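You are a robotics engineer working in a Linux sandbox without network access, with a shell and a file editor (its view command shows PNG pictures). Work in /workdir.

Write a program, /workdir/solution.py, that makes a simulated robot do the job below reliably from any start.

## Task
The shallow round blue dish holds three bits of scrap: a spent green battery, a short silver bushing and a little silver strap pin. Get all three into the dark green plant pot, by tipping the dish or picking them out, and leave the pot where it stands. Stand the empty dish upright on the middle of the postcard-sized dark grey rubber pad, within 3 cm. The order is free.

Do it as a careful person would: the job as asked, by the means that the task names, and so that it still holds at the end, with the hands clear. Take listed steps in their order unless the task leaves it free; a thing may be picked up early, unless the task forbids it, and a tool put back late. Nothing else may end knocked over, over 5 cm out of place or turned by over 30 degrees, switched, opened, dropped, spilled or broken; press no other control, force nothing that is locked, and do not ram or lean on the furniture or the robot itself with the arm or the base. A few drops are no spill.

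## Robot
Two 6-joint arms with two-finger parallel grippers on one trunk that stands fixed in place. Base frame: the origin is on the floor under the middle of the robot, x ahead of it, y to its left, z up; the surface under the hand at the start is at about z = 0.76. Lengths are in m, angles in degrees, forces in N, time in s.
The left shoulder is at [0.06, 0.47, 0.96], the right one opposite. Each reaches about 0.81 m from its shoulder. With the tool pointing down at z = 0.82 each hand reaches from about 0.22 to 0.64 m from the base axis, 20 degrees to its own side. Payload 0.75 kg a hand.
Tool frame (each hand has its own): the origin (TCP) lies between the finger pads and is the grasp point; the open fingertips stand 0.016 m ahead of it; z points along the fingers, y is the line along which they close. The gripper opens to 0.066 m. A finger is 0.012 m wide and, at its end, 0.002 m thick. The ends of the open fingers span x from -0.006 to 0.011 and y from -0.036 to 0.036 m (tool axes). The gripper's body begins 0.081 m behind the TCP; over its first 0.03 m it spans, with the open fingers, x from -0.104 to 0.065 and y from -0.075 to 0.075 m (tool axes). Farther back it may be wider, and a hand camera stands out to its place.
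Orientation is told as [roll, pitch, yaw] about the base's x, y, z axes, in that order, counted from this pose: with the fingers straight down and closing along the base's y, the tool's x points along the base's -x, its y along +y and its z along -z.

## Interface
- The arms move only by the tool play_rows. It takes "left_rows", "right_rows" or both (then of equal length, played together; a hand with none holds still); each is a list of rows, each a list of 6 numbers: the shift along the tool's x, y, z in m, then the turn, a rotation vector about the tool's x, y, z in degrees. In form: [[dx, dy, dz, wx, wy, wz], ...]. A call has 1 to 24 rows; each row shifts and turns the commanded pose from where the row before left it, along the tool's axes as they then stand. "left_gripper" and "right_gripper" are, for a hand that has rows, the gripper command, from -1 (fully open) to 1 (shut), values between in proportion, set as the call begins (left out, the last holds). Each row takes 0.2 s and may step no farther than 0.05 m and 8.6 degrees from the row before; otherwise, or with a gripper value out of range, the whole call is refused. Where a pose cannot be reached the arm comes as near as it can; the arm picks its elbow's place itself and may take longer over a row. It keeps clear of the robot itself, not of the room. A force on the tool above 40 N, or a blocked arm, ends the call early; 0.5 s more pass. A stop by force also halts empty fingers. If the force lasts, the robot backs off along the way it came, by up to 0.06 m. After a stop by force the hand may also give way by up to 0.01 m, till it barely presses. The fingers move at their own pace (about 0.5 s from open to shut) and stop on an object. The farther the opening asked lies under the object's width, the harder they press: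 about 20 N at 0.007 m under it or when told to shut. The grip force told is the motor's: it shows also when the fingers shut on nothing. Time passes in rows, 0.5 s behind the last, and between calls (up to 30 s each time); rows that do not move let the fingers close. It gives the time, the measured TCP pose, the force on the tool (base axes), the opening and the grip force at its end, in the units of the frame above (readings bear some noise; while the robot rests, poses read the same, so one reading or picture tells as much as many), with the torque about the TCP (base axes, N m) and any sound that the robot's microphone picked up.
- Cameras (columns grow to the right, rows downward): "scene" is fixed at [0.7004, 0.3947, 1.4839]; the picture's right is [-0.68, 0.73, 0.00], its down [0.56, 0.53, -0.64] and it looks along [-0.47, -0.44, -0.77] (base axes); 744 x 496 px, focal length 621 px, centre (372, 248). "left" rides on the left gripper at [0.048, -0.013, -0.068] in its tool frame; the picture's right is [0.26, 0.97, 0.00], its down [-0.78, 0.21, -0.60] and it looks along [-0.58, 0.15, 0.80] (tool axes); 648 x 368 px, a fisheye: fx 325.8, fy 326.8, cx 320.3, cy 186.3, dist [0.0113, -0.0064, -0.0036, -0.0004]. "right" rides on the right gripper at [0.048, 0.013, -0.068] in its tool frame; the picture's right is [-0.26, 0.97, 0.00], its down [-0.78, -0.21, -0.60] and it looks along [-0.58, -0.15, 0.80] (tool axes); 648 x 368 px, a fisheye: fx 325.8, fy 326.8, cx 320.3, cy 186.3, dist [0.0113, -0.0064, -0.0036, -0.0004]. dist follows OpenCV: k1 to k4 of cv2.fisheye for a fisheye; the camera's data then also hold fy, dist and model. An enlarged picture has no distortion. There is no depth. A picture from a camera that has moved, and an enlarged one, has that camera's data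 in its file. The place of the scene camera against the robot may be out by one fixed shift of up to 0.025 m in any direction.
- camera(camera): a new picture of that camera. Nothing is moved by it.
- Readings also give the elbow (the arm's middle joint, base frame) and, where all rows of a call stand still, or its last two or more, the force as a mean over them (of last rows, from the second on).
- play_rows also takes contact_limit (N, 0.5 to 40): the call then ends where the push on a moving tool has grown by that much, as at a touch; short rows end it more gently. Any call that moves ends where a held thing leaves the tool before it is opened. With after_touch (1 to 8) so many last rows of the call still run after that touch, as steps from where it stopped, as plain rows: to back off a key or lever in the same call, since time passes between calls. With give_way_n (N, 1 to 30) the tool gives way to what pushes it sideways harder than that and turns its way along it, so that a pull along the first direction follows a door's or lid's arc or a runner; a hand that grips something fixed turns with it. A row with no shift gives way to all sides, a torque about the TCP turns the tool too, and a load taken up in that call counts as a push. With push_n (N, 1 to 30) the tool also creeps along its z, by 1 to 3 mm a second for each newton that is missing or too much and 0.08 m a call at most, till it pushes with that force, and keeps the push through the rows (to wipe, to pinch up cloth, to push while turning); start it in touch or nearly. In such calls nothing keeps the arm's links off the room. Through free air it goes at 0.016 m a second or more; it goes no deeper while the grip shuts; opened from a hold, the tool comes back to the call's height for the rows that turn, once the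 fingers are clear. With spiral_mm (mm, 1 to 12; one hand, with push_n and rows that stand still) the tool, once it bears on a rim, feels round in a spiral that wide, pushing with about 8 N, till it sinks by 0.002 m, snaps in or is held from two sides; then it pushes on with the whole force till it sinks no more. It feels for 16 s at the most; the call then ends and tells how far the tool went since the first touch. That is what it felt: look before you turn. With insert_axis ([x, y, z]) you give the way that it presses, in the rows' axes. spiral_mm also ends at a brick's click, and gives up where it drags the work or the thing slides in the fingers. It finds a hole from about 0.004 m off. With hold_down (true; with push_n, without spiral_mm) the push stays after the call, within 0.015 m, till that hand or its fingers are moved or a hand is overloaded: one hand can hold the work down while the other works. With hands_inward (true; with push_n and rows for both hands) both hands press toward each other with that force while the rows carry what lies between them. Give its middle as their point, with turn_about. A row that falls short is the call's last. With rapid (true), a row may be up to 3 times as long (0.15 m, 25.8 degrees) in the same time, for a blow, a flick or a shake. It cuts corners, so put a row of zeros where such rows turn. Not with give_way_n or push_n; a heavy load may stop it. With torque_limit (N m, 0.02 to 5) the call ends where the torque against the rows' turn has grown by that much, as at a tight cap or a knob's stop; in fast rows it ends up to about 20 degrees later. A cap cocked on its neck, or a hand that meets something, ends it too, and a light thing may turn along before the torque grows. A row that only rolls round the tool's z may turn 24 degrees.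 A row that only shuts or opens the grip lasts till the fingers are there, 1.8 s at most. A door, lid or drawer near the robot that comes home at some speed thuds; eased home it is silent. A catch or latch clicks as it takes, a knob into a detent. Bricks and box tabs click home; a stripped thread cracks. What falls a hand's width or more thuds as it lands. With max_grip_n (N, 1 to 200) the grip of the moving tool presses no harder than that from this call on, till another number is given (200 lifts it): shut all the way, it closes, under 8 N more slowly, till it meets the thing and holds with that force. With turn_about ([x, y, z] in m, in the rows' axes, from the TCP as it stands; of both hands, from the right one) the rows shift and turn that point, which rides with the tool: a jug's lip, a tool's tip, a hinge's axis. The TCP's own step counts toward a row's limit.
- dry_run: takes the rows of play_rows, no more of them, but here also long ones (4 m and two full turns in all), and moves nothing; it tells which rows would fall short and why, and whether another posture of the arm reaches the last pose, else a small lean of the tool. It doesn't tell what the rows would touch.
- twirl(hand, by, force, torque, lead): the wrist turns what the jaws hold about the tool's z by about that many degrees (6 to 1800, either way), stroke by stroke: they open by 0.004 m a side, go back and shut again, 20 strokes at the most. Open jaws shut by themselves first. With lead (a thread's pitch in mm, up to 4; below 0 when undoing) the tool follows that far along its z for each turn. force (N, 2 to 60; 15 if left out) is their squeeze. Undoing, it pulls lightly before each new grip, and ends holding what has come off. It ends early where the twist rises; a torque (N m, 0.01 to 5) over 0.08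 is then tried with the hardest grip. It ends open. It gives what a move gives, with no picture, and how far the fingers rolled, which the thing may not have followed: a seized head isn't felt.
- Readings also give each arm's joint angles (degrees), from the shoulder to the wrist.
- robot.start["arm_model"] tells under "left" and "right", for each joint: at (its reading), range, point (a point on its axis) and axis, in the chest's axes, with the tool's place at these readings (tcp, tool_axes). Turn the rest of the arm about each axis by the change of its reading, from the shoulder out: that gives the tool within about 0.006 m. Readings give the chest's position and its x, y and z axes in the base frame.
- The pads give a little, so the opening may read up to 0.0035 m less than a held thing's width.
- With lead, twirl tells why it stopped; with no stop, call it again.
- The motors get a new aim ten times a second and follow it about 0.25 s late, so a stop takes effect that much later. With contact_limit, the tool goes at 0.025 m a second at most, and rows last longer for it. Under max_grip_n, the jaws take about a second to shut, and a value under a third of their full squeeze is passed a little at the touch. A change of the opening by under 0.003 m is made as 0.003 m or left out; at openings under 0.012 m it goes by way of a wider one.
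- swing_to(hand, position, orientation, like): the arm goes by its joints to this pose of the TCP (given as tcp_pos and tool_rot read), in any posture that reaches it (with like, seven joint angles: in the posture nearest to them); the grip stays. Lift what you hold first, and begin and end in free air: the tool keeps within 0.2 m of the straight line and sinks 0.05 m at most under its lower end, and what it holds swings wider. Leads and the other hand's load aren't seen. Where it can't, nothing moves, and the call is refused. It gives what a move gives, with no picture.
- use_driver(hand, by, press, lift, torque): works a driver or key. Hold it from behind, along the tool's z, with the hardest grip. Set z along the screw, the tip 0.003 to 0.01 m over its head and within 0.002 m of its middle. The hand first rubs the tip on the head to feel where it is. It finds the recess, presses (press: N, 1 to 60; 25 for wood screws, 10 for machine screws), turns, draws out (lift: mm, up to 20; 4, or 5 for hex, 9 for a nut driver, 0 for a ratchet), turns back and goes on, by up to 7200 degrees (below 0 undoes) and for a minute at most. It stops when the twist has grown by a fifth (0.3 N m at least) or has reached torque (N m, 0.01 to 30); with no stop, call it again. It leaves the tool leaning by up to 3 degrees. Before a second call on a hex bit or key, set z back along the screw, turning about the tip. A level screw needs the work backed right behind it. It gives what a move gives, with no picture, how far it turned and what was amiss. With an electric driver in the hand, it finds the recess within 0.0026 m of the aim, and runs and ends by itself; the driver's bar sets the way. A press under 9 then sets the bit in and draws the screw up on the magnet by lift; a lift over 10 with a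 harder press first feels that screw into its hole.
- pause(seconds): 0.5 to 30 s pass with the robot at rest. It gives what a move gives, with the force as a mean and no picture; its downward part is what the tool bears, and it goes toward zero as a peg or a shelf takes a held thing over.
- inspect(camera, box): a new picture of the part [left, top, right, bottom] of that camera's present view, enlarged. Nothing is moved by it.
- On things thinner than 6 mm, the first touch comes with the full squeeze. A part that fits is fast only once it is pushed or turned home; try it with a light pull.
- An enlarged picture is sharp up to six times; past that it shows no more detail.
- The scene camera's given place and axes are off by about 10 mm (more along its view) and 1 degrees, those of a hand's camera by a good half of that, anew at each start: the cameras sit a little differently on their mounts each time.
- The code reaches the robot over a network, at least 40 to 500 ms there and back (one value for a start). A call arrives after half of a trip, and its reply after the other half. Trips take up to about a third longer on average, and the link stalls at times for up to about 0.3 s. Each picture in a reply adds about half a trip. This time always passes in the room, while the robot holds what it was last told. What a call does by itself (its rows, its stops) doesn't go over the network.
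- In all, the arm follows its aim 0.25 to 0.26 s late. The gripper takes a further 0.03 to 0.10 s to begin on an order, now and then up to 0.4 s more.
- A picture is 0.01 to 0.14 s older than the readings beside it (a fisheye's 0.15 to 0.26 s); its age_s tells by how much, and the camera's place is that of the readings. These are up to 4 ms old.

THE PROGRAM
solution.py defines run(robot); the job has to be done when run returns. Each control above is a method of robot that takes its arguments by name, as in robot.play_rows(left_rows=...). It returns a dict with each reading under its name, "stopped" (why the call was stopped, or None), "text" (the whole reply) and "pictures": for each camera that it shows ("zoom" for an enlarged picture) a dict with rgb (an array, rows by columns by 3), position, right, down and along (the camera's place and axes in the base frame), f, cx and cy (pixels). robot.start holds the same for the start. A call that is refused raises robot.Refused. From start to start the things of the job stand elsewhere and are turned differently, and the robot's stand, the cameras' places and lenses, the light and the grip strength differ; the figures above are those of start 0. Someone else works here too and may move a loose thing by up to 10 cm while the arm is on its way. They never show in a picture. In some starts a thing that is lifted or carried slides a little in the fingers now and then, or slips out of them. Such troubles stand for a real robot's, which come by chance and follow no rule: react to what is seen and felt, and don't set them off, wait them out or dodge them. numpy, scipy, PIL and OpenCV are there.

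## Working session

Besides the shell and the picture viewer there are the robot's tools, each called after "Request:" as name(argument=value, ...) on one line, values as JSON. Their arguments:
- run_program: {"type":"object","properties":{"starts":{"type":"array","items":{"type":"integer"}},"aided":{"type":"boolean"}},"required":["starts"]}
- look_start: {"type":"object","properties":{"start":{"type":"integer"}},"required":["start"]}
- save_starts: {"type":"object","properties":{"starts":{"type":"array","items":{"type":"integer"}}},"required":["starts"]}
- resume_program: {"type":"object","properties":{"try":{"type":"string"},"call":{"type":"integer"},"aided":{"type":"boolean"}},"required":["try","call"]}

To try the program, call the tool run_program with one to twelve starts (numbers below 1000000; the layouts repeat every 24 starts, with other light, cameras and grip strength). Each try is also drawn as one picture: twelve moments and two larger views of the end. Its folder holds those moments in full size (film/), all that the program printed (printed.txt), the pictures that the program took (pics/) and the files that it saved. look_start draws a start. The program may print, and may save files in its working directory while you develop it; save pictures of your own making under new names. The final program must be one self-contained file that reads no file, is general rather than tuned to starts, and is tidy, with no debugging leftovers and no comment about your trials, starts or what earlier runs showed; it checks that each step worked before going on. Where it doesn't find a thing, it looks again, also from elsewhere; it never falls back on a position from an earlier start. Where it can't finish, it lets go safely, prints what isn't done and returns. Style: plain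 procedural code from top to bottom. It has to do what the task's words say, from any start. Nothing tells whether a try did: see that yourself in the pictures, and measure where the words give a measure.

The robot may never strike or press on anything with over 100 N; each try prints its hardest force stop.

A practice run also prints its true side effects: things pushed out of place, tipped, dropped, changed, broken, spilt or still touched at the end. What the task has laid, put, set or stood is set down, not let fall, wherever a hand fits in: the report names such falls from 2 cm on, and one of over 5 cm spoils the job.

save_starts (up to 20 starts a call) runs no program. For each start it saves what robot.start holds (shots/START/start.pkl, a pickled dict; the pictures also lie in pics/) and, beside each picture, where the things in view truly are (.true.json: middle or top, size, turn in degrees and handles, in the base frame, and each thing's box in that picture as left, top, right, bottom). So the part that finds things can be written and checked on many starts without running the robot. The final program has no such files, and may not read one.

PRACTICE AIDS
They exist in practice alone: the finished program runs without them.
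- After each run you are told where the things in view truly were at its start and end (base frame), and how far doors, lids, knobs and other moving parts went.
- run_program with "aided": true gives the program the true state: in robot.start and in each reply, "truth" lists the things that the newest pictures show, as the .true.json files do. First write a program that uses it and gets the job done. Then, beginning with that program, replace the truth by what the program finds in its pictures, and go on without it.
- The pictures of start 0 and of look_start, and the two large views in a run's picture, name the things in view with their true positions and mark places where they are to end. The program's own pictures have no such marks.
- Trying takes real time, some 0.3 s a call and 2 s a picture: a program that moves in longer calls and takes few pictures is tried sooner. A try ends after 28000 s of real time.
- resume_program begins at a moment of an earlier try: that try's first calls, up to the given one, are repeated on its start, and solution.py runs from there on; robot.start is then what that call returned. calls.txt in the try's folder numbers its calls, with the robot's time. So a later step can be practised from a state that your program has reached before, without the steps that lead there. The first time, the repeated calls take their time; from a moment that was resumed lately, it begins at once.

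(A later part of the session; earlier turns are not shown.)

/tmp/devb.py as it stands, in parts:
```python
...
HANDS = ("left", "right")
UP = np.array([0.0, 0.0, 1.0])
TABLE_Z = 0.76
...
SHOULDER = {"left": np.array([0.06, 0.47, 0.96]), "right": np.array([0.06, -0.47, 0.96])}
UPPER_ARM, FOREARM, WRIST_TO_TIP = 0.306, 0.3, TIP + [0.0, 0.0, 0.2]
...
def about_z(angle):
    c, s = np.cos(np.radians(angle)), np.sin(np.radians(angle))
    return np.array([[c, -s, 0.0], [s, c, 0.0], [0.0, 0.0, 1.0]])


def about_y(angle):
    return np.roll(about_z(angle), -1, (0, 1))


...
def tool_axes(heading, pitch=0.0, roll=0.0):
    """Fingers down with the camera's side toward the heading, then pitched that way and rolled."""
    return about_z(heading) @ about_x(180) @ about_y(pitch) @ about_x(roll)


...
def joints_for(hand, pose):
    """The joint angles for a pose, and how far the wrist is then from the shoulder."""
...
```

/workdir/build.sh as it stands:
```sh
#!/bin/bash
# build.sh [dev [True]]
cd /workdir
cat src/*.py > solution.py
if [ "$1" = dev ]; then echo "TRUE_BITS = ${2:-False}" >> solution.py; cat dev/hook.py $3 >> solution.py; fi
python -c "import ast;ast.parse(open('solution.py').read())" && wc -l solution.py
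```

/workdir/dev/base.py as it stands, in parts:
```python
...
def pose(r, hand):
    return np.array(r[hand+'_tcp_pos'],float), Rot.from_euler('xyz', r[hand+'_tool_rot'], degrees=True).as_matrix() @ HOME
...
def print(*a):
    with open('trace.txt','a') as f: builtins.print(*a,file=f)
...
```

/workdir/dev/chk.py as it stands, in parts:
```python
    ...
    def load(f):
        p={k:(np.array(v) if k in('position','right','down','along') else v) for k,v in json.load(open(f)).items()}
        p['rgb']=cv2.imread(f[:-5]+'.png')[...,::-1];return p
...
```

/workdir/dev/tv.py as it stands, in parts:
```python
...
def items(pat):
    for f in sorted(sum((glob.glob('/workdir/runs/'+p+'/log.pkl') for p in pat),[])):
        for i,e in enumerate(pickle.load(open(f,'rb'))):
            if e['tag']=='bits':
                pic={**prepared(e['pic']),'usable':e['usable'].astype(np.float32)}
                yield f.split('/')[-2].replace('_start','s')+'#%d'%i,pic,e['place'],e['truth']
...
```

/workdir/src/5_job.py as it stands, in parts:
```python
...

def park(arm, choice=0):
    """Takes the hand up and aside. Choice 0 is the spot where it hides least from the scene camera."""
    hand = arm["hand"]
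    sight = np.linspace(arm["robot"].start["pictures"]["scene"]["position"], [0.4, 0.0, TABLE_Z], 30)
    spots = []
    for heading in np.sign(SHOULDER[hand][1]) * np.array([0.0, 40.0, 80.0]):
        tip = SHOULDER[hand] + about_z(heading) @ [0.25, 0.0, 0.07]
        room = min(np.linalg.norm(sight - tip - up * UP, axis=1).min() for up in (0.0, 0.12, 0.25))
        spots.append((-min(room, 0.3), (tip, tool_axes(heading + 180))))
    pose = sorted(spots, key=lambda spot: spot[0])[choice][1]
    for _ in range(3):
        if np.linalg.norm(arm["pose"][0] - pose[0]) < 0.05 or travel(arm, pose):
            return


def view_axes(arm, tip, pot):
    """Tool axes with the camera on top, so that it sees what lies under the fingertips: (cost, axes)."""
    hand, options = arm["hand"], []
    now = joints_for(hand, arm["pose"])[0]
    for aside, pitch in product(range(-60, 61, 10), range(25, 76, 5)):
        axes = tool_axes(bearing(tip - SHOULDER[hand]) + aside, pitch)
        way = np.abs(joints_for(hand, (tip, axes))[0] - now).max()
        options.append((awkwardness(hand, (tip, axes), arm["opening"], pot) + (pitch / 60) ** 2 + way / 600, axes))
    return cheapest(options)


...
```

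View /workdir/dev/a.png

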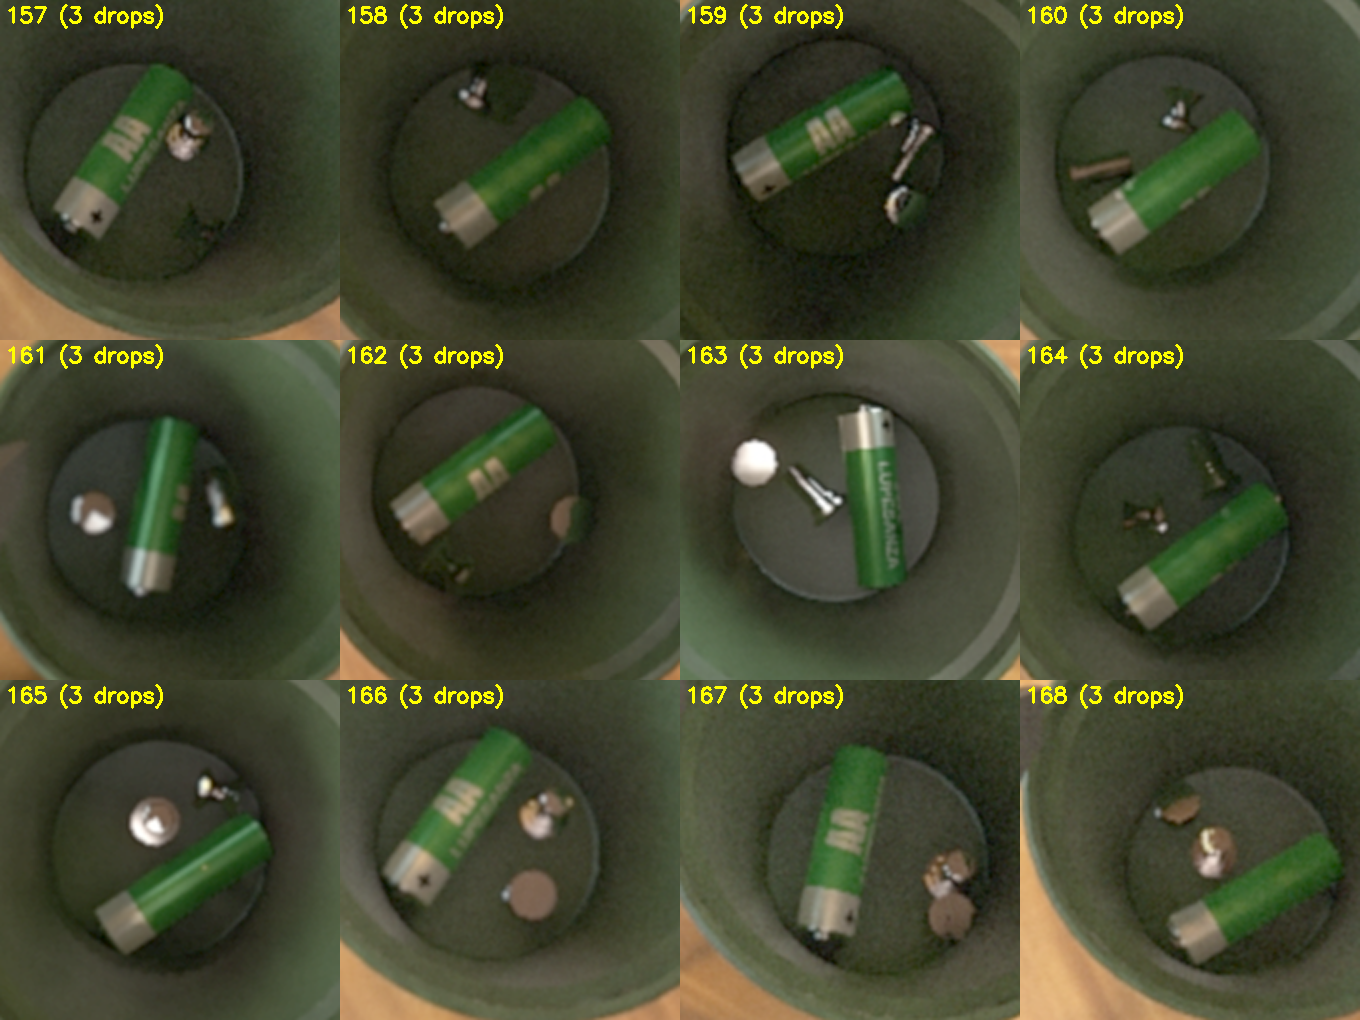

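View /workdir/dev/b.png

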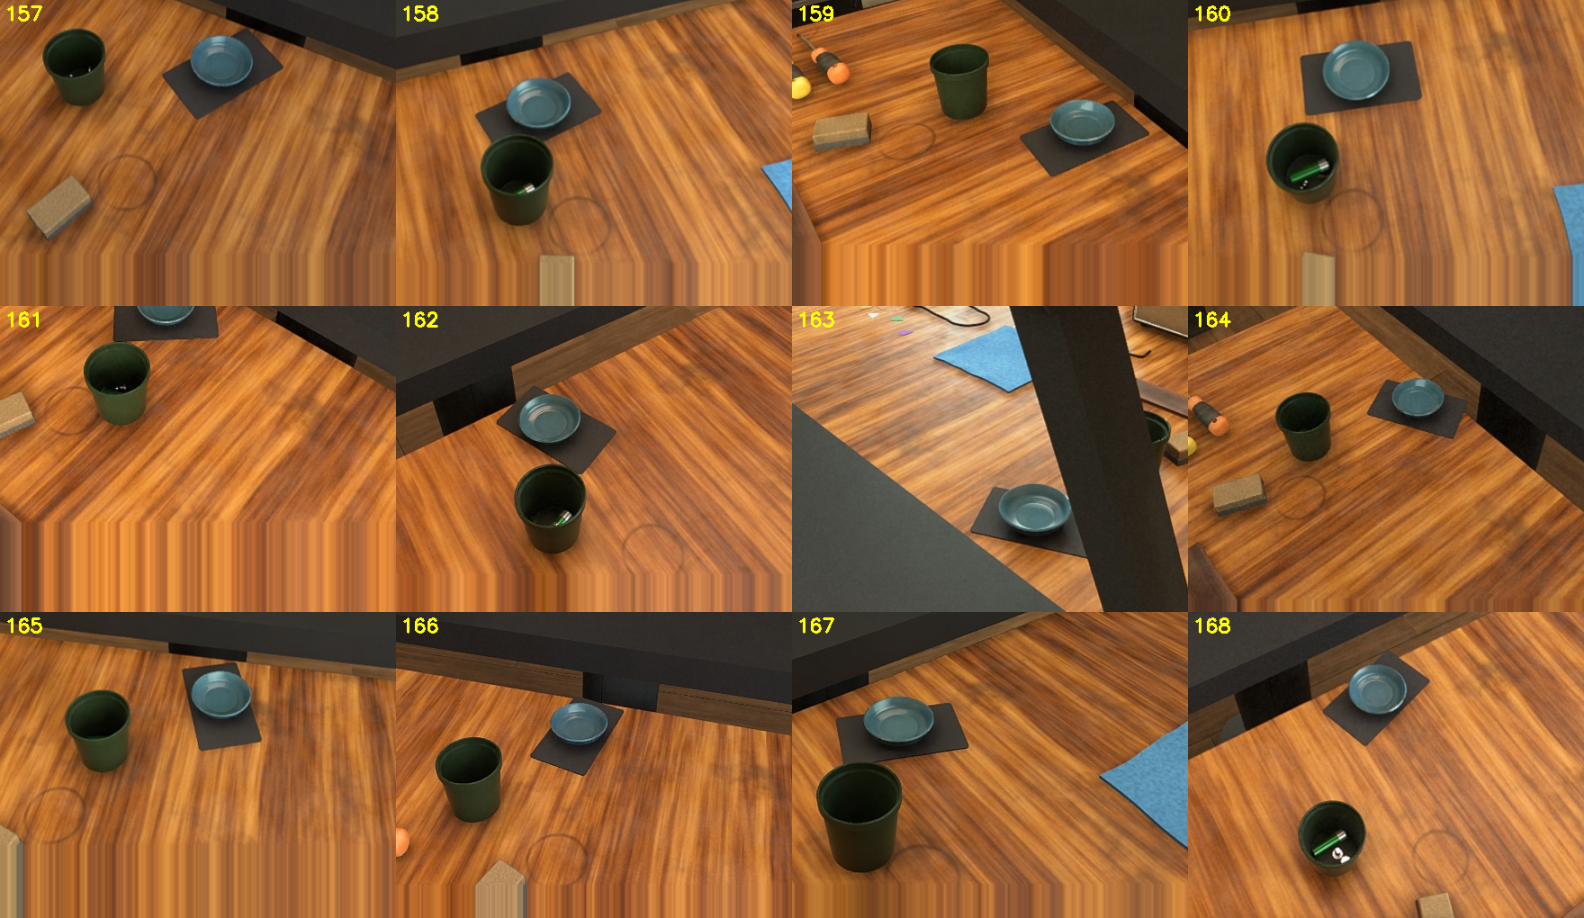

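```bash
cd /workdir && ls runs/033_start158 runs/033_start158/film && python - <<'E'
import cv2,numpy as np
a=cv2.imread('dev/a.png')
t=[a[0:340,0:340],a[0:340,340:680],a[340:680,340:680],a[340:680,1020:1360]]
t=[cv2.resize(np.clip((cv2.GaussianBlur(x,(0,0),1.5).astype(float)-15)*3.2,0,255).astype(np.uint8),None,fx=1.3,fy=1.3) for x in t]
cv2.imwrite('dev/c.png',np.hstack(t))
E
cat src/1_head.py; cat src/4_motion.py
```

```text
runs/033_start158:
calls.txt
film
film.png
pics
printed.txt
solution.py

runs/033_start158/film:
00_0s.png
01_16s.png
02_40s.png
03_62s.png
04_85s.png
05_106s.png
06_137s.png
07_151s.png
08_190s.png
09_215s.png
10_240s.png
11_275s.png
"""Empty the blue dish into the plant pot, bit by bit, and stand the dish on the rubber pad.

The scene camera tells roughly where dish, pot and pad stand. Every grasp and every release is then
aimed with the hand's own camera, relative to the fingertips that it sees, because the arm's readings
are too loose for things of a centimetre. Lengths are in m and angles in degrees. A pose is the point
between the fingertips together with the tool's axes. The place of dish or pot is the middle of its rim.
"""
from contextlib import suppress
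from itertools import product

import cv2
import numpy as np
from scipy.ndimage import gaussian_filter1d, map_coordinates
from scipy.spatial.transform import Rotation

HANDS = ("left", "right")
UP = np.array([0.0, 0.0, 1.0])
TABLE_Z = 0.76
ZONE = (0.16, 0.72, -0.42, 0.48)         # x and y range of the bench that the hands can work on
BITS = 3
ROLL_REACH = 0.2                         # how far a bit may roll once it has slipped out of the fingers

# Round things: (radius, depth under the rim) of rings on their outline, the rim first.
DISH = {"rings": [(0.045, 0.0)], "height": 0.0235}
POT = {"rings": [(0.0417, 0.0), (0.0412, 0.012), (0.0323, 0.085)], "height": 0.085}
DISH_DEPTH = 0.0168                      # from the rim down to the floor inside
DISH_FLOOR_RADIUS = 0.033
FOOT_RADIUS = 0.036                      # covers the foot of either
DISH_WALL_LEAN = 30.0
PAD_SIZE = (0.16, 0.092, 0.002)
BATTERY_LENGTH, BIT_RADIUS = 0.05, 0.007
SURE_GLITTER, FAINT_GLITTER = 0.25, 0.12  # a lamp's glint in the glaze can pass for a faint bit

# The hand, in tool axes. A finger's y counts outward from its gripping face.
TIP = np.array([0.0027, 0.0, 0.0155])
FINGER_OUTLINE = np.array([[0.0163, 0.0179, -0.025], [0.0074, 0.0025, 0.0155], [0.0074, 0.0, 0.0155],
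                           [-0.0020, 0.0, 0.0155], [-0.0158, 0.0036, -0.025]])
FINGER = np.vstack([FINGER_OUTLINE[2] + (FINGER_OUTLINE - FINGER_OUTLINE[2]) * part for part in (0.3, 0.65, 1.0, 1.3)]
                   + [FINGER_OUTLINE[1:4]])
KNUCKLE = np.array(list(product((-0.024, 0.021), (0.004, 0.036), (-0.034, -0.06))))
BODY = np.array([*product(np.linspace(-0.104, 0.065, 11), np.linspace(-0.075, 0.075, 9), [-0.081]),  # its front
                 *product(np.linspace(-0.04, 0.04, 5), (-0.075, 0.075), [-0.111]),                   # its sides
                 *product([-0.104], np.linspace(-0.03, 0.03, 5), [-0.105]),                          # the motor
                 *product([-0.118], np.linspace(-0.03, 0.03, 5), [-0.13]),
                 *product((0.035, 0.065), (-0.03, 0.0, 0.03), [-0.06])])                             # the camera
SIGHT = np.linspace([0.012, 0.0, 0.0], [0.036, 0.0, -0.045], 3)  # between the fingertips and the camera
FULL_OPENING = 0.066

# The arms. Their joints turn about z, y, y, z, y, z.
SHOULDER = {"left": np.array([0.06, 0.47, 0.96]), "right": np.array([0.06, -0.47, 0.96])}
UPPER_ARM, FOREARM, WRIST_TO_TIP = 0.306, 0.3, TIP + [0.0, 0.0, 0.2]
BASE_FRONT, BASE_TOP = 0.15, 0.833       # the robot's own base plate
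# By how much friction leaves each joint behind its command when it turns down and when it turns up.
# The shoulder's share is per metre of reach. What is left over is learnt as a bias while the arm moves.
SLACK = np.array([[-0.12, -3.5, 0.0, -0.15, -0.4, -0.1], [0.12, 0.6, 0.65, 0.15, 0.1, 0.1]])

TRAVEL_Z, VIEW_Z, CLEAR_Z = 0.915, 0.895, 0.86  # heights of the fingertips
PICK_OPENING, RIM_OPENING = 0.025, 0.026
PICK_HEIGHT = 0.004                      # of the fingertips over what a bit lies on
CARRY_HEIGHT = 0.03
AWKWARD, OUT_OF_REACH, HOPELESS = 8.0, 14.0, 35.0  # as the cost of a plan


# ---------------------------------------------------------------- geometry

def about_z(angle):
    c, s = np.cos(np.radians(angle)), np.sin(np.radians(angle))
    return np.array([[c, -s, 0.0], [s, c, 0.0], [0.0, 0.0, 1.0]])


def about_y(angle):
    return np.roll(about_z(angle), -1, (0, 1))


def about_x(angle):
    return np.roll(about_z(angle), 1, (0, 1))


def tool_axes(heading, pitch=0.0, roll=0.0):
    """Fingers down with the camera's side toward the heading, then pitched that way and rolled."""
    return about_z(heading) @ about_x(180) @ about_y(pitch) @ about_x(roll)


def rise_of(axes):
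    """The way back along the fingers that gains one unit of height."""
    return axes[:, 2] / axes[2, 2]


def bearing(vector):
    return np.degrees(np.arctan2(vector[1], vector[0]))


def apart(a, b):
    """Level distance."""
    return np.linalg.norm((np.asarray(a) - b)[..., :2], axis=-1)


def ramp(value, zero, one):
    """0 at the one value, 1 at the other, and in proportion between them."""
    return np.clip((value - zero) / (one - zero), 0.0, 1.0)


def circle(radius, count=72):
    angle = np.linspace(0, 2 * np.pi, count, endpoint=False)
    return radius * np.stack([np.cos(angle), np.sin(angle), 0 * angle], 1)


def zone_around(place, reach):
    return place[0] - reach, place[0] + reach, place[1] - reach, place[1] + reach


def cheapest(options):
    """Of tuples that begin with a cost, the one with the least."""
    return min(options, key=lambda option: option[0])


# ---------------------------------------------------------------- the arms

def joints_for(hand, pose):
    """The joint angles for a pose, and how far the wrist is then from the shoulder."""
    tip, axes = pose
    wrist = tip - axes @ WRIST_TO_TIP - SHOULDER[hand]
    stretch = np.linalg.norm(wrist)
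    bend = np.arccos(np.clip((stretch ** 2 - UPPER_ARM ** 2 - FOREARM ** 2) / (2 * UPPER_ARM * FOREARM), -1, 1))
    lift = np.arccos(wrist[2] / stretch) - np.arctan2(FOREARM * np.sin(bend), UPPER_ARM + FOREARM * np.cos(bend))
    turn = np.arctan2(wrist[1], wrist[0])
    m = (about_z(np.degrees(turn)) @ about_y(np.degrees(lift + bend))).T @ axes
    flex = np.arccos(np.clip(m[2, 2], -1, 1))
    return np.degrees([turn, lift, bend, np.arctan2(m[1, 2], m[0, 2]), flex, np.arctan2(m[2, 1], -m[2, 0])]), stretch


def pose_for(hand, joints):
    upper = about_z(joints[0]) @ about_y(joints[1])
    fore = upper @ about_y(joints[2])
    axes = fore @ about_z(joints[3]) @ about_y(joints[4]) @ about_z(joints[5])
    return SHOULDER[hand] + UPPER_ARM * upper[:, 2] + FOREARM * fore[:, 2] + axes @ WRIST_TO_TIP, axes


def awkwardness(hand, pose, opening, pot):
    """0 for an easy pose. From about 1 on it comes near a limit of the arm, the pot, the base or the bench."""
    joints, stretch = joints_for(hand, pose)
    fingers = np.vstack([FINGER, KNUCKLE])
    points = np.vstack([BODY, SIGHT, finger_points(fingers, opening, 1), finger_points(fingers, opening, -1)])
    points = (points - TIP) @ pose[1].T + pose[0]
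    above = points[:, 2] - pot[2]
    radii, depths = zip(*POT["rings"])
    beside = apart(points, pot) - np.interp(-above, depths, radii)
    from_pot = np.hypot(np.maximum(beside, 0), np.maximum(above, 0)) + np.minimum(np.maximum(beside, above), 0)
    from_base = np.maximum(points[:, 0] - BASE_FRONT, points[:, 2] - BASE_TOP)
    room = min(from_pot.min(), from_base.min(), points[:len(BODY), 2].min() - TABLE_Z - DISH["height"])
    excess = [(stretch - 0.556) / 0.018, (0.2 - stretch) / 0.02, (27 - joints[4]) / 10, (joints[4] - 112) / 8,
              (abs(joints[3]) - 135) / 20, (abs(joints[5]) - 150) / 10, (0.025 - room) / 0.01,
              (stretch - 0.592) / 0.0015, (0.01 - room) / 0.002]
    return np.sum(np.maximum(excess, 0) ** 2)


def take_readings(arm, reply):
    hand = arm["hand"]
    axes = Rotation.from_euler("xyz", reply[hand + "_tool_rot"], degrees=True).as_matrix() @ about_y(180)
    arm["pose"] = np.array(reply[hand + "_tcp_pos"]) + axes @ TIP, axes
    arm["opening"] = reply[hand + "_grip_width"]


def new_arm(robot, hand):
    """What is known of an arm: its pose, its last command, its joints' slack, its camera's place and its grip."""
    arm = {"robot": robot, "hand": hand, "bias": np.zeros(6), "rising": np.zeros(6, int), "mount_fit": 0.0,
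           "shut_at": None}
    take_readings(arm, robot.start)
    tip, axes = arm["command"] = arm["pose"]
    mounted = moved_camera(robot.start["pictures"][hand], axes.T, TIP - axes.T @ tip)
    arm["mount"] = {key: mounted[key] for key in ("position", "right", "down", "along")}
    calibrate(arm, prepared(mounted))
    # Rows count from the commanded pose, which is known exactly only after it has been set once.
    with suppress(robot.Refused):
        take_readings(arm, robot.swing_to(hand=hand, position=list(robot.start[hand + "_tcp_pos"]),
                                          orientation=list(robot.start[hand + "_tool_rot"]),
                                          like=list(robot.start[hand + "_joint angles"])))
    return arm


def calibrate(arm, pic):
    """Corrects the camera's place on the hand by the open fingers, if this picture shows them best so far."""
    if arm["mount_fit"] < 0.95:
        pic = {**pic, **arm["mount"]}
        rotation, shift, fit = fit_mount(pic, arm["opening"])
        if fit > max(arm["mount_fit"], 0.75):
            pic = moved_camera(pic, rotation, shift)
            arm["mount"], arm["mount_fit"] = {key: pic[key] for key in arm["mount"]}, fit


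def steps_between(start, end, parts):
    """The poses at these parts of the straight way from start to end."""
    turn = Rotation.from_matrix(start[1].T @ end[1]).as_rotvec()
    return [(start[0] + part * (end[0] - start[0]), start[1] @ Rotation.from_rotvec(part * turn).as_matrix())
            for part in parts]


def row_between(start, end):
    shift = start[1].T @ (end[0] - end[1] @ TIP - start[0] + start[1] @ TIP)
    return np.append(shift, Rotation.from_matrix(start[1].T @ end[1]).as_rotvec(degrees=True))


def rows_needed(row, step, turn):
    return int(max(np.linalg.norm(row[:3]) / step, np.linalg.norm(row[3:]) / turn)) + 1


def eased(count):
    """Parts of a way that begin and end slowly, and are nowhere longer than one in count."""
    parts = np.linspace(0, 1, int(1.5 * count) + 2)[1:]
    return parts * parts * (3 - 2 * parts)


def wrapped(angles):
    return (angles + 180) % 360 - 180


def follow(arm, poses, touching=False):
    """Takes the hand through the poses, with each joint's command ahead by its slack. False if it was stopped."""
    hand, commands = arm["hand"], [arm["command"]]
    last = joints_for(hand, arm["pose"])[0]
    for pose in poses:
        joints = joints_for(hand, pose)[0]
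        change = wrapped(joints - last)
        moves = np.abs(change) > 0.12
        arm["rising"][moves], last[moves] = change[moves] > 0, joints[moves]
        scale = np.array([1, apart(pose[0], SHOULDER[hand]) + 0.02, 1, 1, 1, 1])
        aim = joints + scale * (SLACK[arm["rising"], range(6)] + arm["bias"])
        command = pose_for(hand, aim)
        count = rows_needed(row_between(commands[-1], command), 0.04, 8.0)
        commands += steps_between(commands[-1], command, np.arange(1, count + 1) / count)
    commands.append(commands[-1])
    rows = [row_between(a, b).tolist() for a, b in zip(commands, commands[1:])]
    for first in range(0, len(rows), 24):
        reply = arm["robot"].play_rows(**{hand + "_rows": rows[first:first + 24]})
        take_readings(arm, reply)
        if reply["stopped"]:
            arm["command"] = arm["pose"]
            return False
    arm["command"] = commands[-1]
    if not touching:
        short = wrapped(joints - joints_for(hand, arm["pose"])[0]) / scale
        arm["bias"] = np.clip(arm["bias"] + 0.4 * short, -2, 2)
    return True


def move(arm, tip, axes=None, step=0.02, touching=False):
    """Moves the fingertips along a straight line, by about step in each row."""
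    goal = tip, arm["pose"][1] if axes is None else axes
    count = rows_needed(row_between(arm["pose"], goal), step, 6.0)
    return follow(arm, steps_between(arm["pose"], goal, eased(count)), touching)


def travel(arm, pose, height=TRAVEL_Z):
    """Rises to the height, crosses over to above the pose, turning each joint the direct way, and comes down."""
    hand, (tip, axes) = arm["hand"], arm["pose"]
    if apart(tip, pose[0]) < 0.1 and tip[2] > VIEW_Z - 0.015:
        height = min(height, VIEW_Z)
    if tip[2] < height - 0.015 and not move(arm, within_reach(hand, np.append(tip[:2], height), axes)):
        return False
    above = np.append(pose[0][:2], max(height, pose[0][2])), pose[1]
    start, end = joints_for(hand, arm["pose"])[0], joints_for(hand, above)[0]
    count = int(max(np.abs(end - start).max() / 7, np.linalg.norm(above[0] - arm["pose"][0]) / 0.03)) + 1
    poses = []
    for part in eased(count):
        axes = pose_for(hand, start + part * (end - start))[1]
        poses.append((within_reach(hand, arm["pose"][0] + part * (above[0] - arm["pose"][0]), axes), axes))
    if above[0][2] > pose[0][2]:
        poses += steps_between(above, pose, eased(rows_needed(row_between(above, pose), 0.02, 6.0)))
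    return follow(arm, poses)


def feel_down(arm, lowest):
    """Lowers the fingertips in small steps till they stay behind, or down to the lowest height."""
    tip, axes = arm["pose"]
    for z in np.arange(tip[2] - 0.003, lowest, -0.003):
        if not follow(arm, [(np.append(tip[:2], z), axes)], touching=True) or arm["pose"][0][2] > z + 0.006:
            return


def within_reach(hand, tip, axes):
    """The fingertips' place, drawn in level toward the shoulder where the arm would else be stretched out."""
    wrist = tip - axes @ WRIST_TO_TIP - SHOULDER[hand]
    level, most = np.hypot(*wrist[:2]), np.sqrt(max(0.575 ** 2 - wrist[2] ** 2, 0.0))
    return tip - np.append(wrist[:2], 0.0) * max(1 - most / level, 0.0)


def set_opening(arm, opening):
    """Opens or shuts the fingers. Where they were shut is kept, so that what they hold can be put back."""
    hand = arm["hand"]
    grip = float(np.clip(1 - 2 * opening / FULL_OPENING, -1, 1))
    take_readings(arm, arm["robot"].play_rows(**{hand + "_rows": [[0.0] * 6] * 3, hand + "_gripper": grip}))
    arm["shut_at"] = arm["pose"] if opening == 0.0 else None


def holding(arm):
    return arm["shut_at"] is not None and 0.0015 < arm["opening"] < 0.021


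def look(arm):
    """A picture from the hand's camera, in the frame of the arm's readings, without the fingers and what they hold."""
    hand, (tip, axes) = arm["hand"], arm["pose"]
    pic = prepared(arm["robot"].camera(camera=hand)["pictures"][hand])
    if arm["opening"] > 0.06:
        calibrate(arm, pic)
    hidden = [finger_points(part, arm["opening"], side) for part in (FINGER, KNUCKLE) for side in (-1, 1)]
    if holding(arm):
        hidden.append(TIP + np.array(list(product((-0.03, 0.03), (-0.008, 0.008), (-0.012, 0.004)))))
    pic = masked({**pic, **arm["mount"]}, hidden, 4)
    return {**moved_camera(pic, axes, tip - axes @ TIP), "tip": tip}
```

View /workdir/dev/c.png

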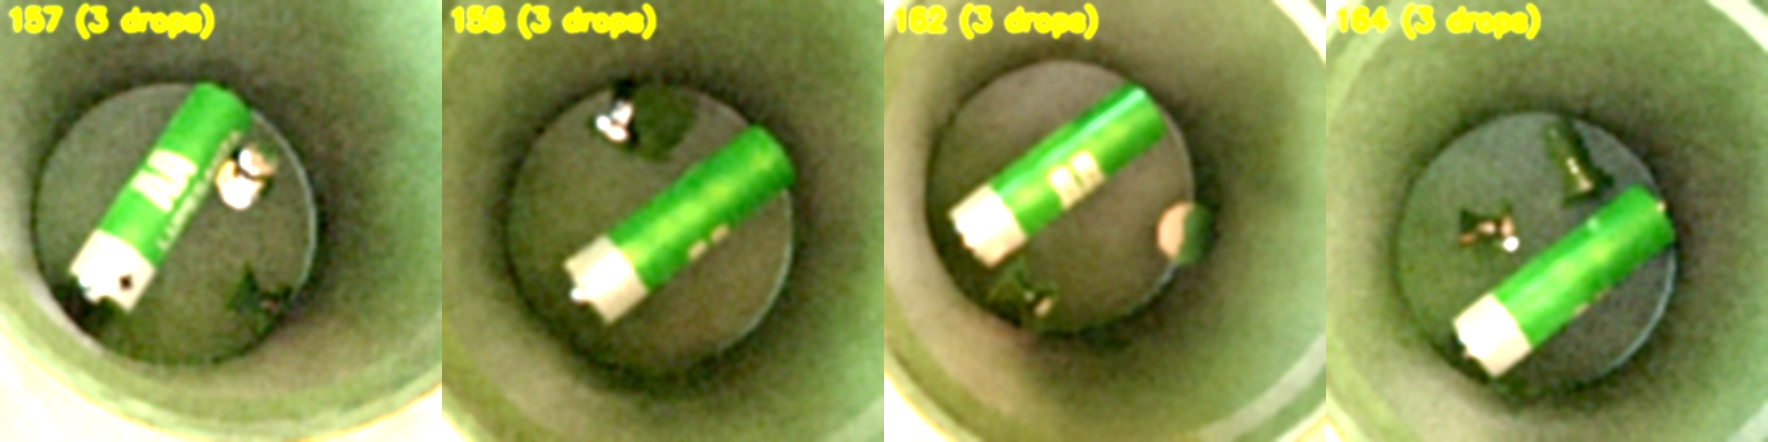

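```bash
cd /workdir && cat > dev/t_park.py <<'E'
import glob,json,os
exec(''.join(open(f).read() for f in sorted(glob.glob('/workdir/src/*.py'))))
cams={}
for f in glob.glob('runs/*/pics/000_scene.json')+glob.glob('shots/*/pics/*scene.json'):
    n=int(f.split('/')[1].split('start')[-1]); cams[n]=np.array(json.load(open(f))['position'])
print(len(cams))
G=np.array(list(product(np.linspace(0.2,0.5,5),np.linspace(-0.15,0.3,7),[TABLE_Z])))
def hidden(hand,pose,cam):
    j=joints_for(hand,pose)[0]
    elbow=SHOULDER[hand]+UPPER_ARM*(about_z(j[0])@about_y(j[1]))[:,2]
    wrist=pose[0]-pose[1]@WRIST_TO_TIP
    pts=np.vstack([np.linspace(SHOULDER[hand],elbow,6),np.linspace(elbow,wrist,6),np.linspace(wrist,pose[0],5)])
    rad=np.array([0.055]*6+[0.05]*6+[0.06,0.1,0.1,0.05,0.02])
    rays=(G-cam)/np.linalg.norm(G-cam,axis=1)[:,None]
    d=np.linalg.norm(np.cross(rays[:,None],(pts-cam)[None]),axis=2)-rad
    return (d.min(1)<0).mean(), d.min()
def old(hand,cam):
    sight = np.linspace(cam, [0.4, 0.0, TABLE_Z], 30);spots=[]
    for heading in np.sign(SHOULDER[hand][1]) * np.array([0.0, 40.0, 80.0]):
        tip = SHOULDER[hand] + about_z(heading) @ [0.25, 0.0, 0.07]
        room = min(np.linalg.norm(sight - tip - up * UP, axis=1).min() for up in (0.0, 0.12, 0.25))
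        spots.append((-min(room, 0.3), (tip, tool_axes(heading + 180))))
    return sorted(spots, key=lambda spot: spot[0])[0][1]
for n,c in sorted(cams.items()):
    for hand in HANDS:
        h,dm=hidden(hand,old(hand,c),c)
        if h>0:
            row=[]
            for r in (0.25,0.33,0.4):
                for hd in (0,40,80):
                    hd*=np.sign(SHOULDER[hand][1])
                    row.append(hidden(hand,(SHOULDER[hand]+about_z(hd)@[r,0,0.07],tool_axes(hd+180)),c)[0])
            print(n,c.round(2),hand,'old %.2f'%h,np.round(row,2))
E
python dev/t_park.py
```

```text
136
163 [-0.12 -0.52  1.31] right old 0.23 [0.14 0.23 0.14 0.   0.   0.   0.   0.   0.  ]
```

View /workdir/runs/033_start163/film.png

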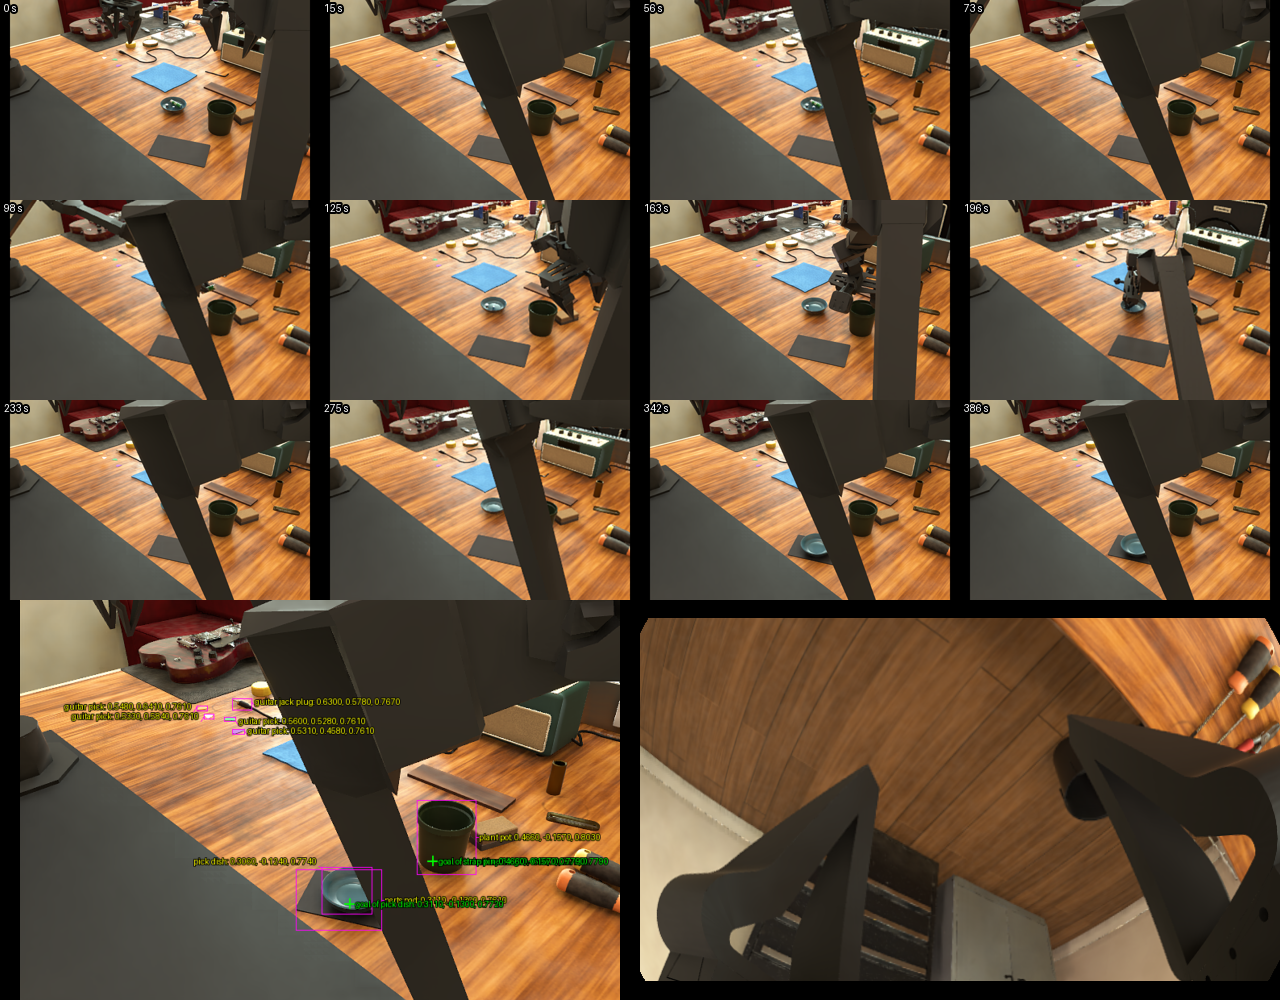

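```bash
cd /workdir && python - <<'E'
s=open('src/5_job.py').read()
old=s[s.index('def park(arm'):s.index('def view_axes')]
new='''def park(arm, choice=0):
    """Takes the hand up and aside. Choice 0 is the spot where the arm hides least from the scene camera."""
    hand = arm["hand"]
    sight = np.linspace(arm["robot"].start["pictures"]["scene"]["position"], [0.4, 0.0, TABLE_Z], 30)
    spots = []
    for reach, heading in product((0.25, 0.37), np.sign(SHOULDER[hand][1]) * np.array([0.0, 40.0, 80.0])):
        tip, axes = SHOULDER[hand] + about_z(heading) @ [reach, 0.0, 0.07], tool_axes(heading + 180)
        elbow = SHOULDER[hand] + about_z(heading) @ about_y(joints_for(hand, (tip, axes))[0][1]) @ (UPPER_ARM * UP)
        room = min(np.linalg.norm(sight - part, axis=1).min() for part in (tip, tip + 0.12 * UP, tip + 0.25 * UP, elbow))
        spots.append((reach / 2 - min(room, 0.3), (tip, axes)))
    pose = sorted(spots, key=lambda spot: spot[0])[choice][1]
    for _ in range(3):
        if np.linalg.norm(arm["pose"][0] - pose[0]) < 0.05 or travel(arm, pose):
            return


'''
open('src/5_job.py','w').write(s.replace(old,new))
E
cat >> dev/t_park.py <<'E'
print('changes')
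got=[]
def travel(arm,pose): got.append(pose); return True
class R: pass
from collections import Counter
cnt=Counter()
for n,c in sorted(cams.items()):
    for hand in HANDS:
        r=R(); r.start={'pictures':{'scene':{'position':c}}}
        park({'hand':hand,'robot':r,'pose':(np.zeros(3),None)}); p0=got[-1]
        park({'hand':hand,'robot':r,'pose':(np.zeros(3),None)},1); p1=got[-1]
        cnt[(hand,tuple(p0[0].round(2)))]+=1
        o=old(hand,c)
        if np.linalg.norm(o[0]-p0[0])>0.01: print(n,c.round(2),hand,o[0].round(2),'%.2f %.2f'%hidden(hand,o,c),'->',p0[0].round(2),'%.2f %.2f'%hidden(hand,p0,c),'| 2nd',p1[0].round(2),'%.2f %.2f'%hidden(hand,p1,c))
for k,v in sorted(cnt.items()): print(k[0],np.array(k[1]),v)
E
python dev/t_park.py; awk 'length>120' src/*.py
```

```text
136
163 [-0.12 -0.52  1.31] right old 0.23 [0.14 0.23 0.14 0.   0.   0.   0.   0.   0.  ]
changes
38 [-0.12  0.44  1.41] left [0.31 0.47 1.03] 0.00 0.00 -> [0.34 0.71 1.03] 0.00 0.06 | 2nd [0.12 0.83 1.03] 0.00 0.07
51 [-0.22  0.35  1.42] left [0.31 0.47 1.03] 0.00 0.08 -> [0.34 0.71 1.03] 0.00 0.10 | 2nd [0.12 0.83 1.03] 0.00 0.10
60 [-0.23  0.4   1.38] left [0.31 0.47 1.03] 0.00 0.05 -> [0.34 0.71 1.03] 0.00 0.08 | 2nd [0.12 0.83 1.03] 0.00 0.08
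63 [-0.13  0.36  1.44] left [0.31 0.47 1.03] 0.00 0.07 -> [0.12 0.83 1.03] 0.00 0.10 | 2nd [0.34 0.71 1.03] 0.00 0.10
138 [-0.08  0.34  1.5 ] left [0.31 0.47 1.03] 0.00 0.07 -> [0.12 0.83 1.03] 0.00 0.11 | 2nd [0.34 0.71 1.03] 0.00 0.11
139 [-0.07  0.34  1.45] left [0.31 0.47 1.03] 0.00 0.08 -> [0.12 0.83 1.03] 0.00 0.11 | 2nd [0.34 0.71 1.03] 0.00 0.11
148 [0.04 0.36 1.53] left [0.25 0.63 1.03] 0.00 0.07 -> [0.31 0.47 1.03] 0.00 0.04 | 2nd [0.12 0.83 1.03] 0.00 0.13
163 [-0.12 -0.52  1.31] right [ 0.25 -0.63  1.03] 0.23 -0.03 -> [ 0.34 -0.71  1.03] 0.00 0.04 | 2nd [ 0.43 -0.47  1.03] 0.00 0.02
left [0.1  0.72 1.03] 3
left [0.12 0.83 1.03] 3
left [0.25 0.63 1.03] 4
left [0.31 0.47 1.03] 123
left [0.34 0.71 1.03] 3
right [ 0.1  -0.72  1.03] 5
right [ 0.25 -0.63  1.03] 2
right [ 0.31 -0.47  1.03] 128
right [ 0.34 -0.71  1.03] 1
        room = min(np.linalg.norm(sight - part, axis=1).min() for part in (tip, tip + 0.12 * UP, tip + 0.25 * UP, elbow))
```

```bash
cd /workdir && python - <<'E'
s=open('src/5_job.py').read()
s=s.replace('''        room = min(np.linalg.norm(sight - part, axis=1).min() for part in (tip, tip + 0.12 * UP, tip + 0.25 * UP, elbow))
''','''        room = np.linalg.norm(sight[:, None] - [elbow, *np.linspace(tip, tip + 0.25 * UP, 3)], axis=2).min()
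''')
open('src/5_job.py','w').write(s)
E
python dev/t_park.py | tail -20; awk 'length>120' src/*.py; ./build.sh && cp solution.py solution_v034.py && diff solution_v033.py solution.py
```

```text
136
163 [-0.12 -0.52  1.31] right old 0.23 [0.14 0.23 0.14 0.   0.   0.   0.   0.   0.  ]
changes
38 [-0.12  0.44  1.41] left [0.31 0.47 1.03] 0.00 0.00 -> [0.34 0.71 1.03] 0.00 0.06 | 2nd [0.12 0.83 1.03] 0.00 0.07
51 [-0.22  0.35  1.42] left [0.31 0.47 1.03] 0.00 0.08 -> [0.34 0.71 1.03] 0.00 0.10 | 2nd [0.12 0.83 1.03] 0.00 0.10
60 [-0.23  0.4   1.38] left [0.31 0.47 1.03] 0.00 0.05 -> [0.34 0.71 1.03] 0.00 0.08 | 2nd [0.12 0.83 1.03] 0.00 0.08
63 [-0.13  0.36  1.44] left [0.31 0.47 1.03] 0.00 0.07 -> [0.12 0.83 1.03] 0.00 0.10 | 2nd [0.34 0.71 1.03] 0.00 0.10
138 [-0.08  0.34  1.5 ] left [0.31 0.47 1.03] 0.00 0.07 -> [0.12 0.83 1.03] 0.00 0.11 | 2nd [0.34 0.71 1.03] 0.00 0.11
139 [-0.07  0.34  1.45] left [0.31 0.47 1.03] 0.00 0.08 -> [0.12 0.83 1.03] 0.00 0.11 | 2nd [0.34 0.71 1.03] 0.00 0.11
148 [0.04 0.36 1.53] left [0.25 0.63 1.03] 0.00 0.07 -> [0.31 0.47 1.03] 0.00 0.04 | 2nd [0.12 0.83 1.03] 0.00 0.13
163 [-0.12 -0.52  1.31] right [ 0.25 -0.63  1.03] 0.23 -0.03 -> [ 0.34 -0.71  1.03] 0.00 0.04 | 2nd [ 0.43 -0.47  1.03] 0.00 0.02
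left [0.1  0.72 1.03] 3
left [0.12 0.83 1.03] 3
left [0.25 0.63 1.03] 4
left [0.31 0.47 1.03] 123
left [0.34 0.71 1.03] 3
right [ 0.1  -0.72  1.03] 5
right [ 0.25 -0.63  1.03] 2
right [ 0.31 -0.47  1.03] 128
right [ 0.34 -0.71  1.03] 1
1180 solution.py
707c707
<     """Takes the hand up and aside. Choice 0 is the spot where it hides least from the scene camera."""
---
>     """Takes the hand up and aside. Choice 0 is the spot where the arm hides least from the scene camera."""
711,714c711,715
<     for heading in np.sign(SHOULDER[hand][1]) * np.array([0.0, 40.0, 80.0]):
<         tip = SHOULDER[hand] + about_z(heading) @ [0.25, 0.0, 0.07]
<         room = min(np.linalg.norm(sight - tip - up * UP, axis=1).min() for up in (0.0, 0.12, 0.25))
<         spots.append((-min(room, 0.3), (tip, tool_axes(heading + 180))))
---
>     for reach, heading in product((0.25, 0.37), np.sign(SHOULDER[hand][1]) * np.array([0.0, 40.0, 80.0])):
>         tip, axes = SHOULDER[hand] + about_z(heading) @ [reach, 0.0, 0.07], tool_axes(heading + 180)
>         elbow = SHOULDER[hand] + about_z(heading) @ about_y(joints_for(hand, (tip, axes))[0][1]) @ (UPPER_ARM * UP)
>         room = np.linalg.norm(sight[:, None] - [elbow, *np.linspace(tip, tip + 0.25 * UP, 3)], axis=2).min()
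>         spots.append((reach / 2 - min(room, 0.3), (tip, axes)))
```

Request:
run_program(starts=[163,38,63])

```text
start 163: the program ran to its end; ended at 250 s after 124 calls; force stops 0; side effects: none; picture: runs/034_start163/film.png
truly, at the start (base frame, m): aa battery middle [0.462, 0.03, 0.774], turned -90.0 degrees; plant pot middle [0.466, -0.152, 0.803], turned -3.0 degrees; tuner bushing middle [0.434, 0.014, 0.775], turned -90.0 degrees; strap pin middle [0.434, 0.046, 0.772], turned -90.0 degrees; pick dish middle [0.45, 0.03, 0.772], turned -90.0 degrees; parts pad middle [0.311, -0.13, 0.761], turned 118.0 degrees; sanding block middle [0.57, -0.18, 0.773], turned -20.0 degrees; buffing cloth middle [0.603, 0.228, 0.763], its own corners [[0.496, 0.324, 0.763], [0.504, 0.128, 0.763], [0.703, 0.135, 0.763], [0.695, 0.332, 0.763]], 100% lying open; cross screwdriver middle [0.55, -0.41, 0.775], turned -82.0 degrees; flat screwdriver middle [0.605, -0.41, 0.775], turned -86.0 degrees
truly, at the end (base frame, m): plant pot middle [0.466, -0.153, 0.803], turned -3.0 degrees; pick dish middle [0.305, -0.13, 0.774], turned -111.0 degrees; parts pad middle [0.311, -0.13, 0.761], turned 118.0 degrees; guitar pick middle [0.531, 0.458, 0.761], turned 60.0 degrees; guitar pick middle [0.533, 0.584, 0.761], turned -40.0 degrees; guitar pick middle [0.56, 0.528, 0.761], turned 10.0 degrees; guitar pick middle [0.548, 0.641, 0.761], turned -90.0 degrees; guitar jack plug middle [0.63, 0.578, 0.767], turned 177.0 degrees
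truly, parts that move: amp tone knob turns from 0 (shut) to 300 (open) degrees: 150 at the start, 150 to 150 on the way, 150 at the end; amp gain knob turns from 0 (shut) to 300 (open) degrees: 90 at the start, 90 to 90 on the way, 90 at the end

start 38: the program ran to its end; ended at 288 s after 124 calls; force stops 0; side effects: none; picture: runs/034_start38/film.png
truly, at the start (base frame, m): aa battery middle [0.462, 0.13, 0.774], turned -90.0 degrees; plant pot middle [0.447, -0.084, 0.803], turned -37.0 degrees; tuner bushing middle [0.434, 0.114, 0.775], turned -90.0 degrees; strap pin middle [0.434, 0.146, 0.772], turned -90.0 degrees; pick dish middle [0.45, 0.13, 0.772], turned -90.0 degrees; parts pad middle [0.32, -0.019, 0.761], turned -78.0 degrees; buffing cloth middle [0.603, 0.328, 0.763], its own corners [[0.496, 0.424, 0.763], [0.504, 0.228, 0.763], [0.703, 0.235, 0.763], [0.695, 0.432, 0.763]], 100% lying open; sanding block middle [0.57, -0.08, 0.773], turned -20.0 degrees; cross screwdriver middle [0.55, -0.31, 0.775], turned -82.0 degrees
truly, at the end (base frame, m): plant pot middle [0.446, -0.086, 0.803], turned -37.0 degrees; pick dish middle [0.323, -0.023, 0.774], turned -111.0 degrees; parts pad middle [0.32, -0.019, 0.761], turned -78.0 degrees; cross screwdriver middle [0.55, -0.31, 0.775], turned -82.0 degrees; flat screwdriver middle [0.605, -0.31, 0.775], turned -86.0 degrees
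truly, parts that move: guitar bass knob turns from 0 (shut) to 300 (open) degrees: 300 at the start, 300 to 300 on the way, 300 at the end

start 63: the program ran to its end; ended at 235 s after 119 calls; force stops 0; side effects: none; picture: runs/034_start63/film.png
truly, at the start (base frame, m): aa battery middle [0.462, 0.13, 0.774], turned -90.0 degrees; plant pot middle [0.401, -0.05, 0.803], turned 175.0 degrees; tuner bushing middle [0.434, 0.114, 0.775], turned -90.0 degrees; strap pin middle [0.434, 0.146, 0.772], turned -90.0 degrees; pick dish middle [0.45, 0.13, 0.772], turned -90.0 degrees; parts pad middle [0.311, 0.192, 0.761], turned 179.0 degrees; sanding block middle [0.57, -0.08, 0.773], turned -20.0 degrees; buffing cloth middle [0.603, 0.328, 0.763], its own corners [[0.496, 0.424, 0.763], [0.504, 0.228, 0.763], [0.703, 0.235, 0.763], [0.695, 0.432, 0.763]], 100% lying open
truly, at the end (base frame, m): plant pot middle [0.401, -0.051, 0.803], turned 175.0 degrees; pick dish middle [0.312, 0.187, 0.774], turned -123.0 degrees; parts pad middle [0.311, 0.192, 0.761], turned 179.0 degrees; cross screwdriver middle [0.55, -0.31, 0.775], turned -82.0 degrees; flat screwdriver middle [0.605, -0.31, 0.775], turned -86.0 degrees
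```

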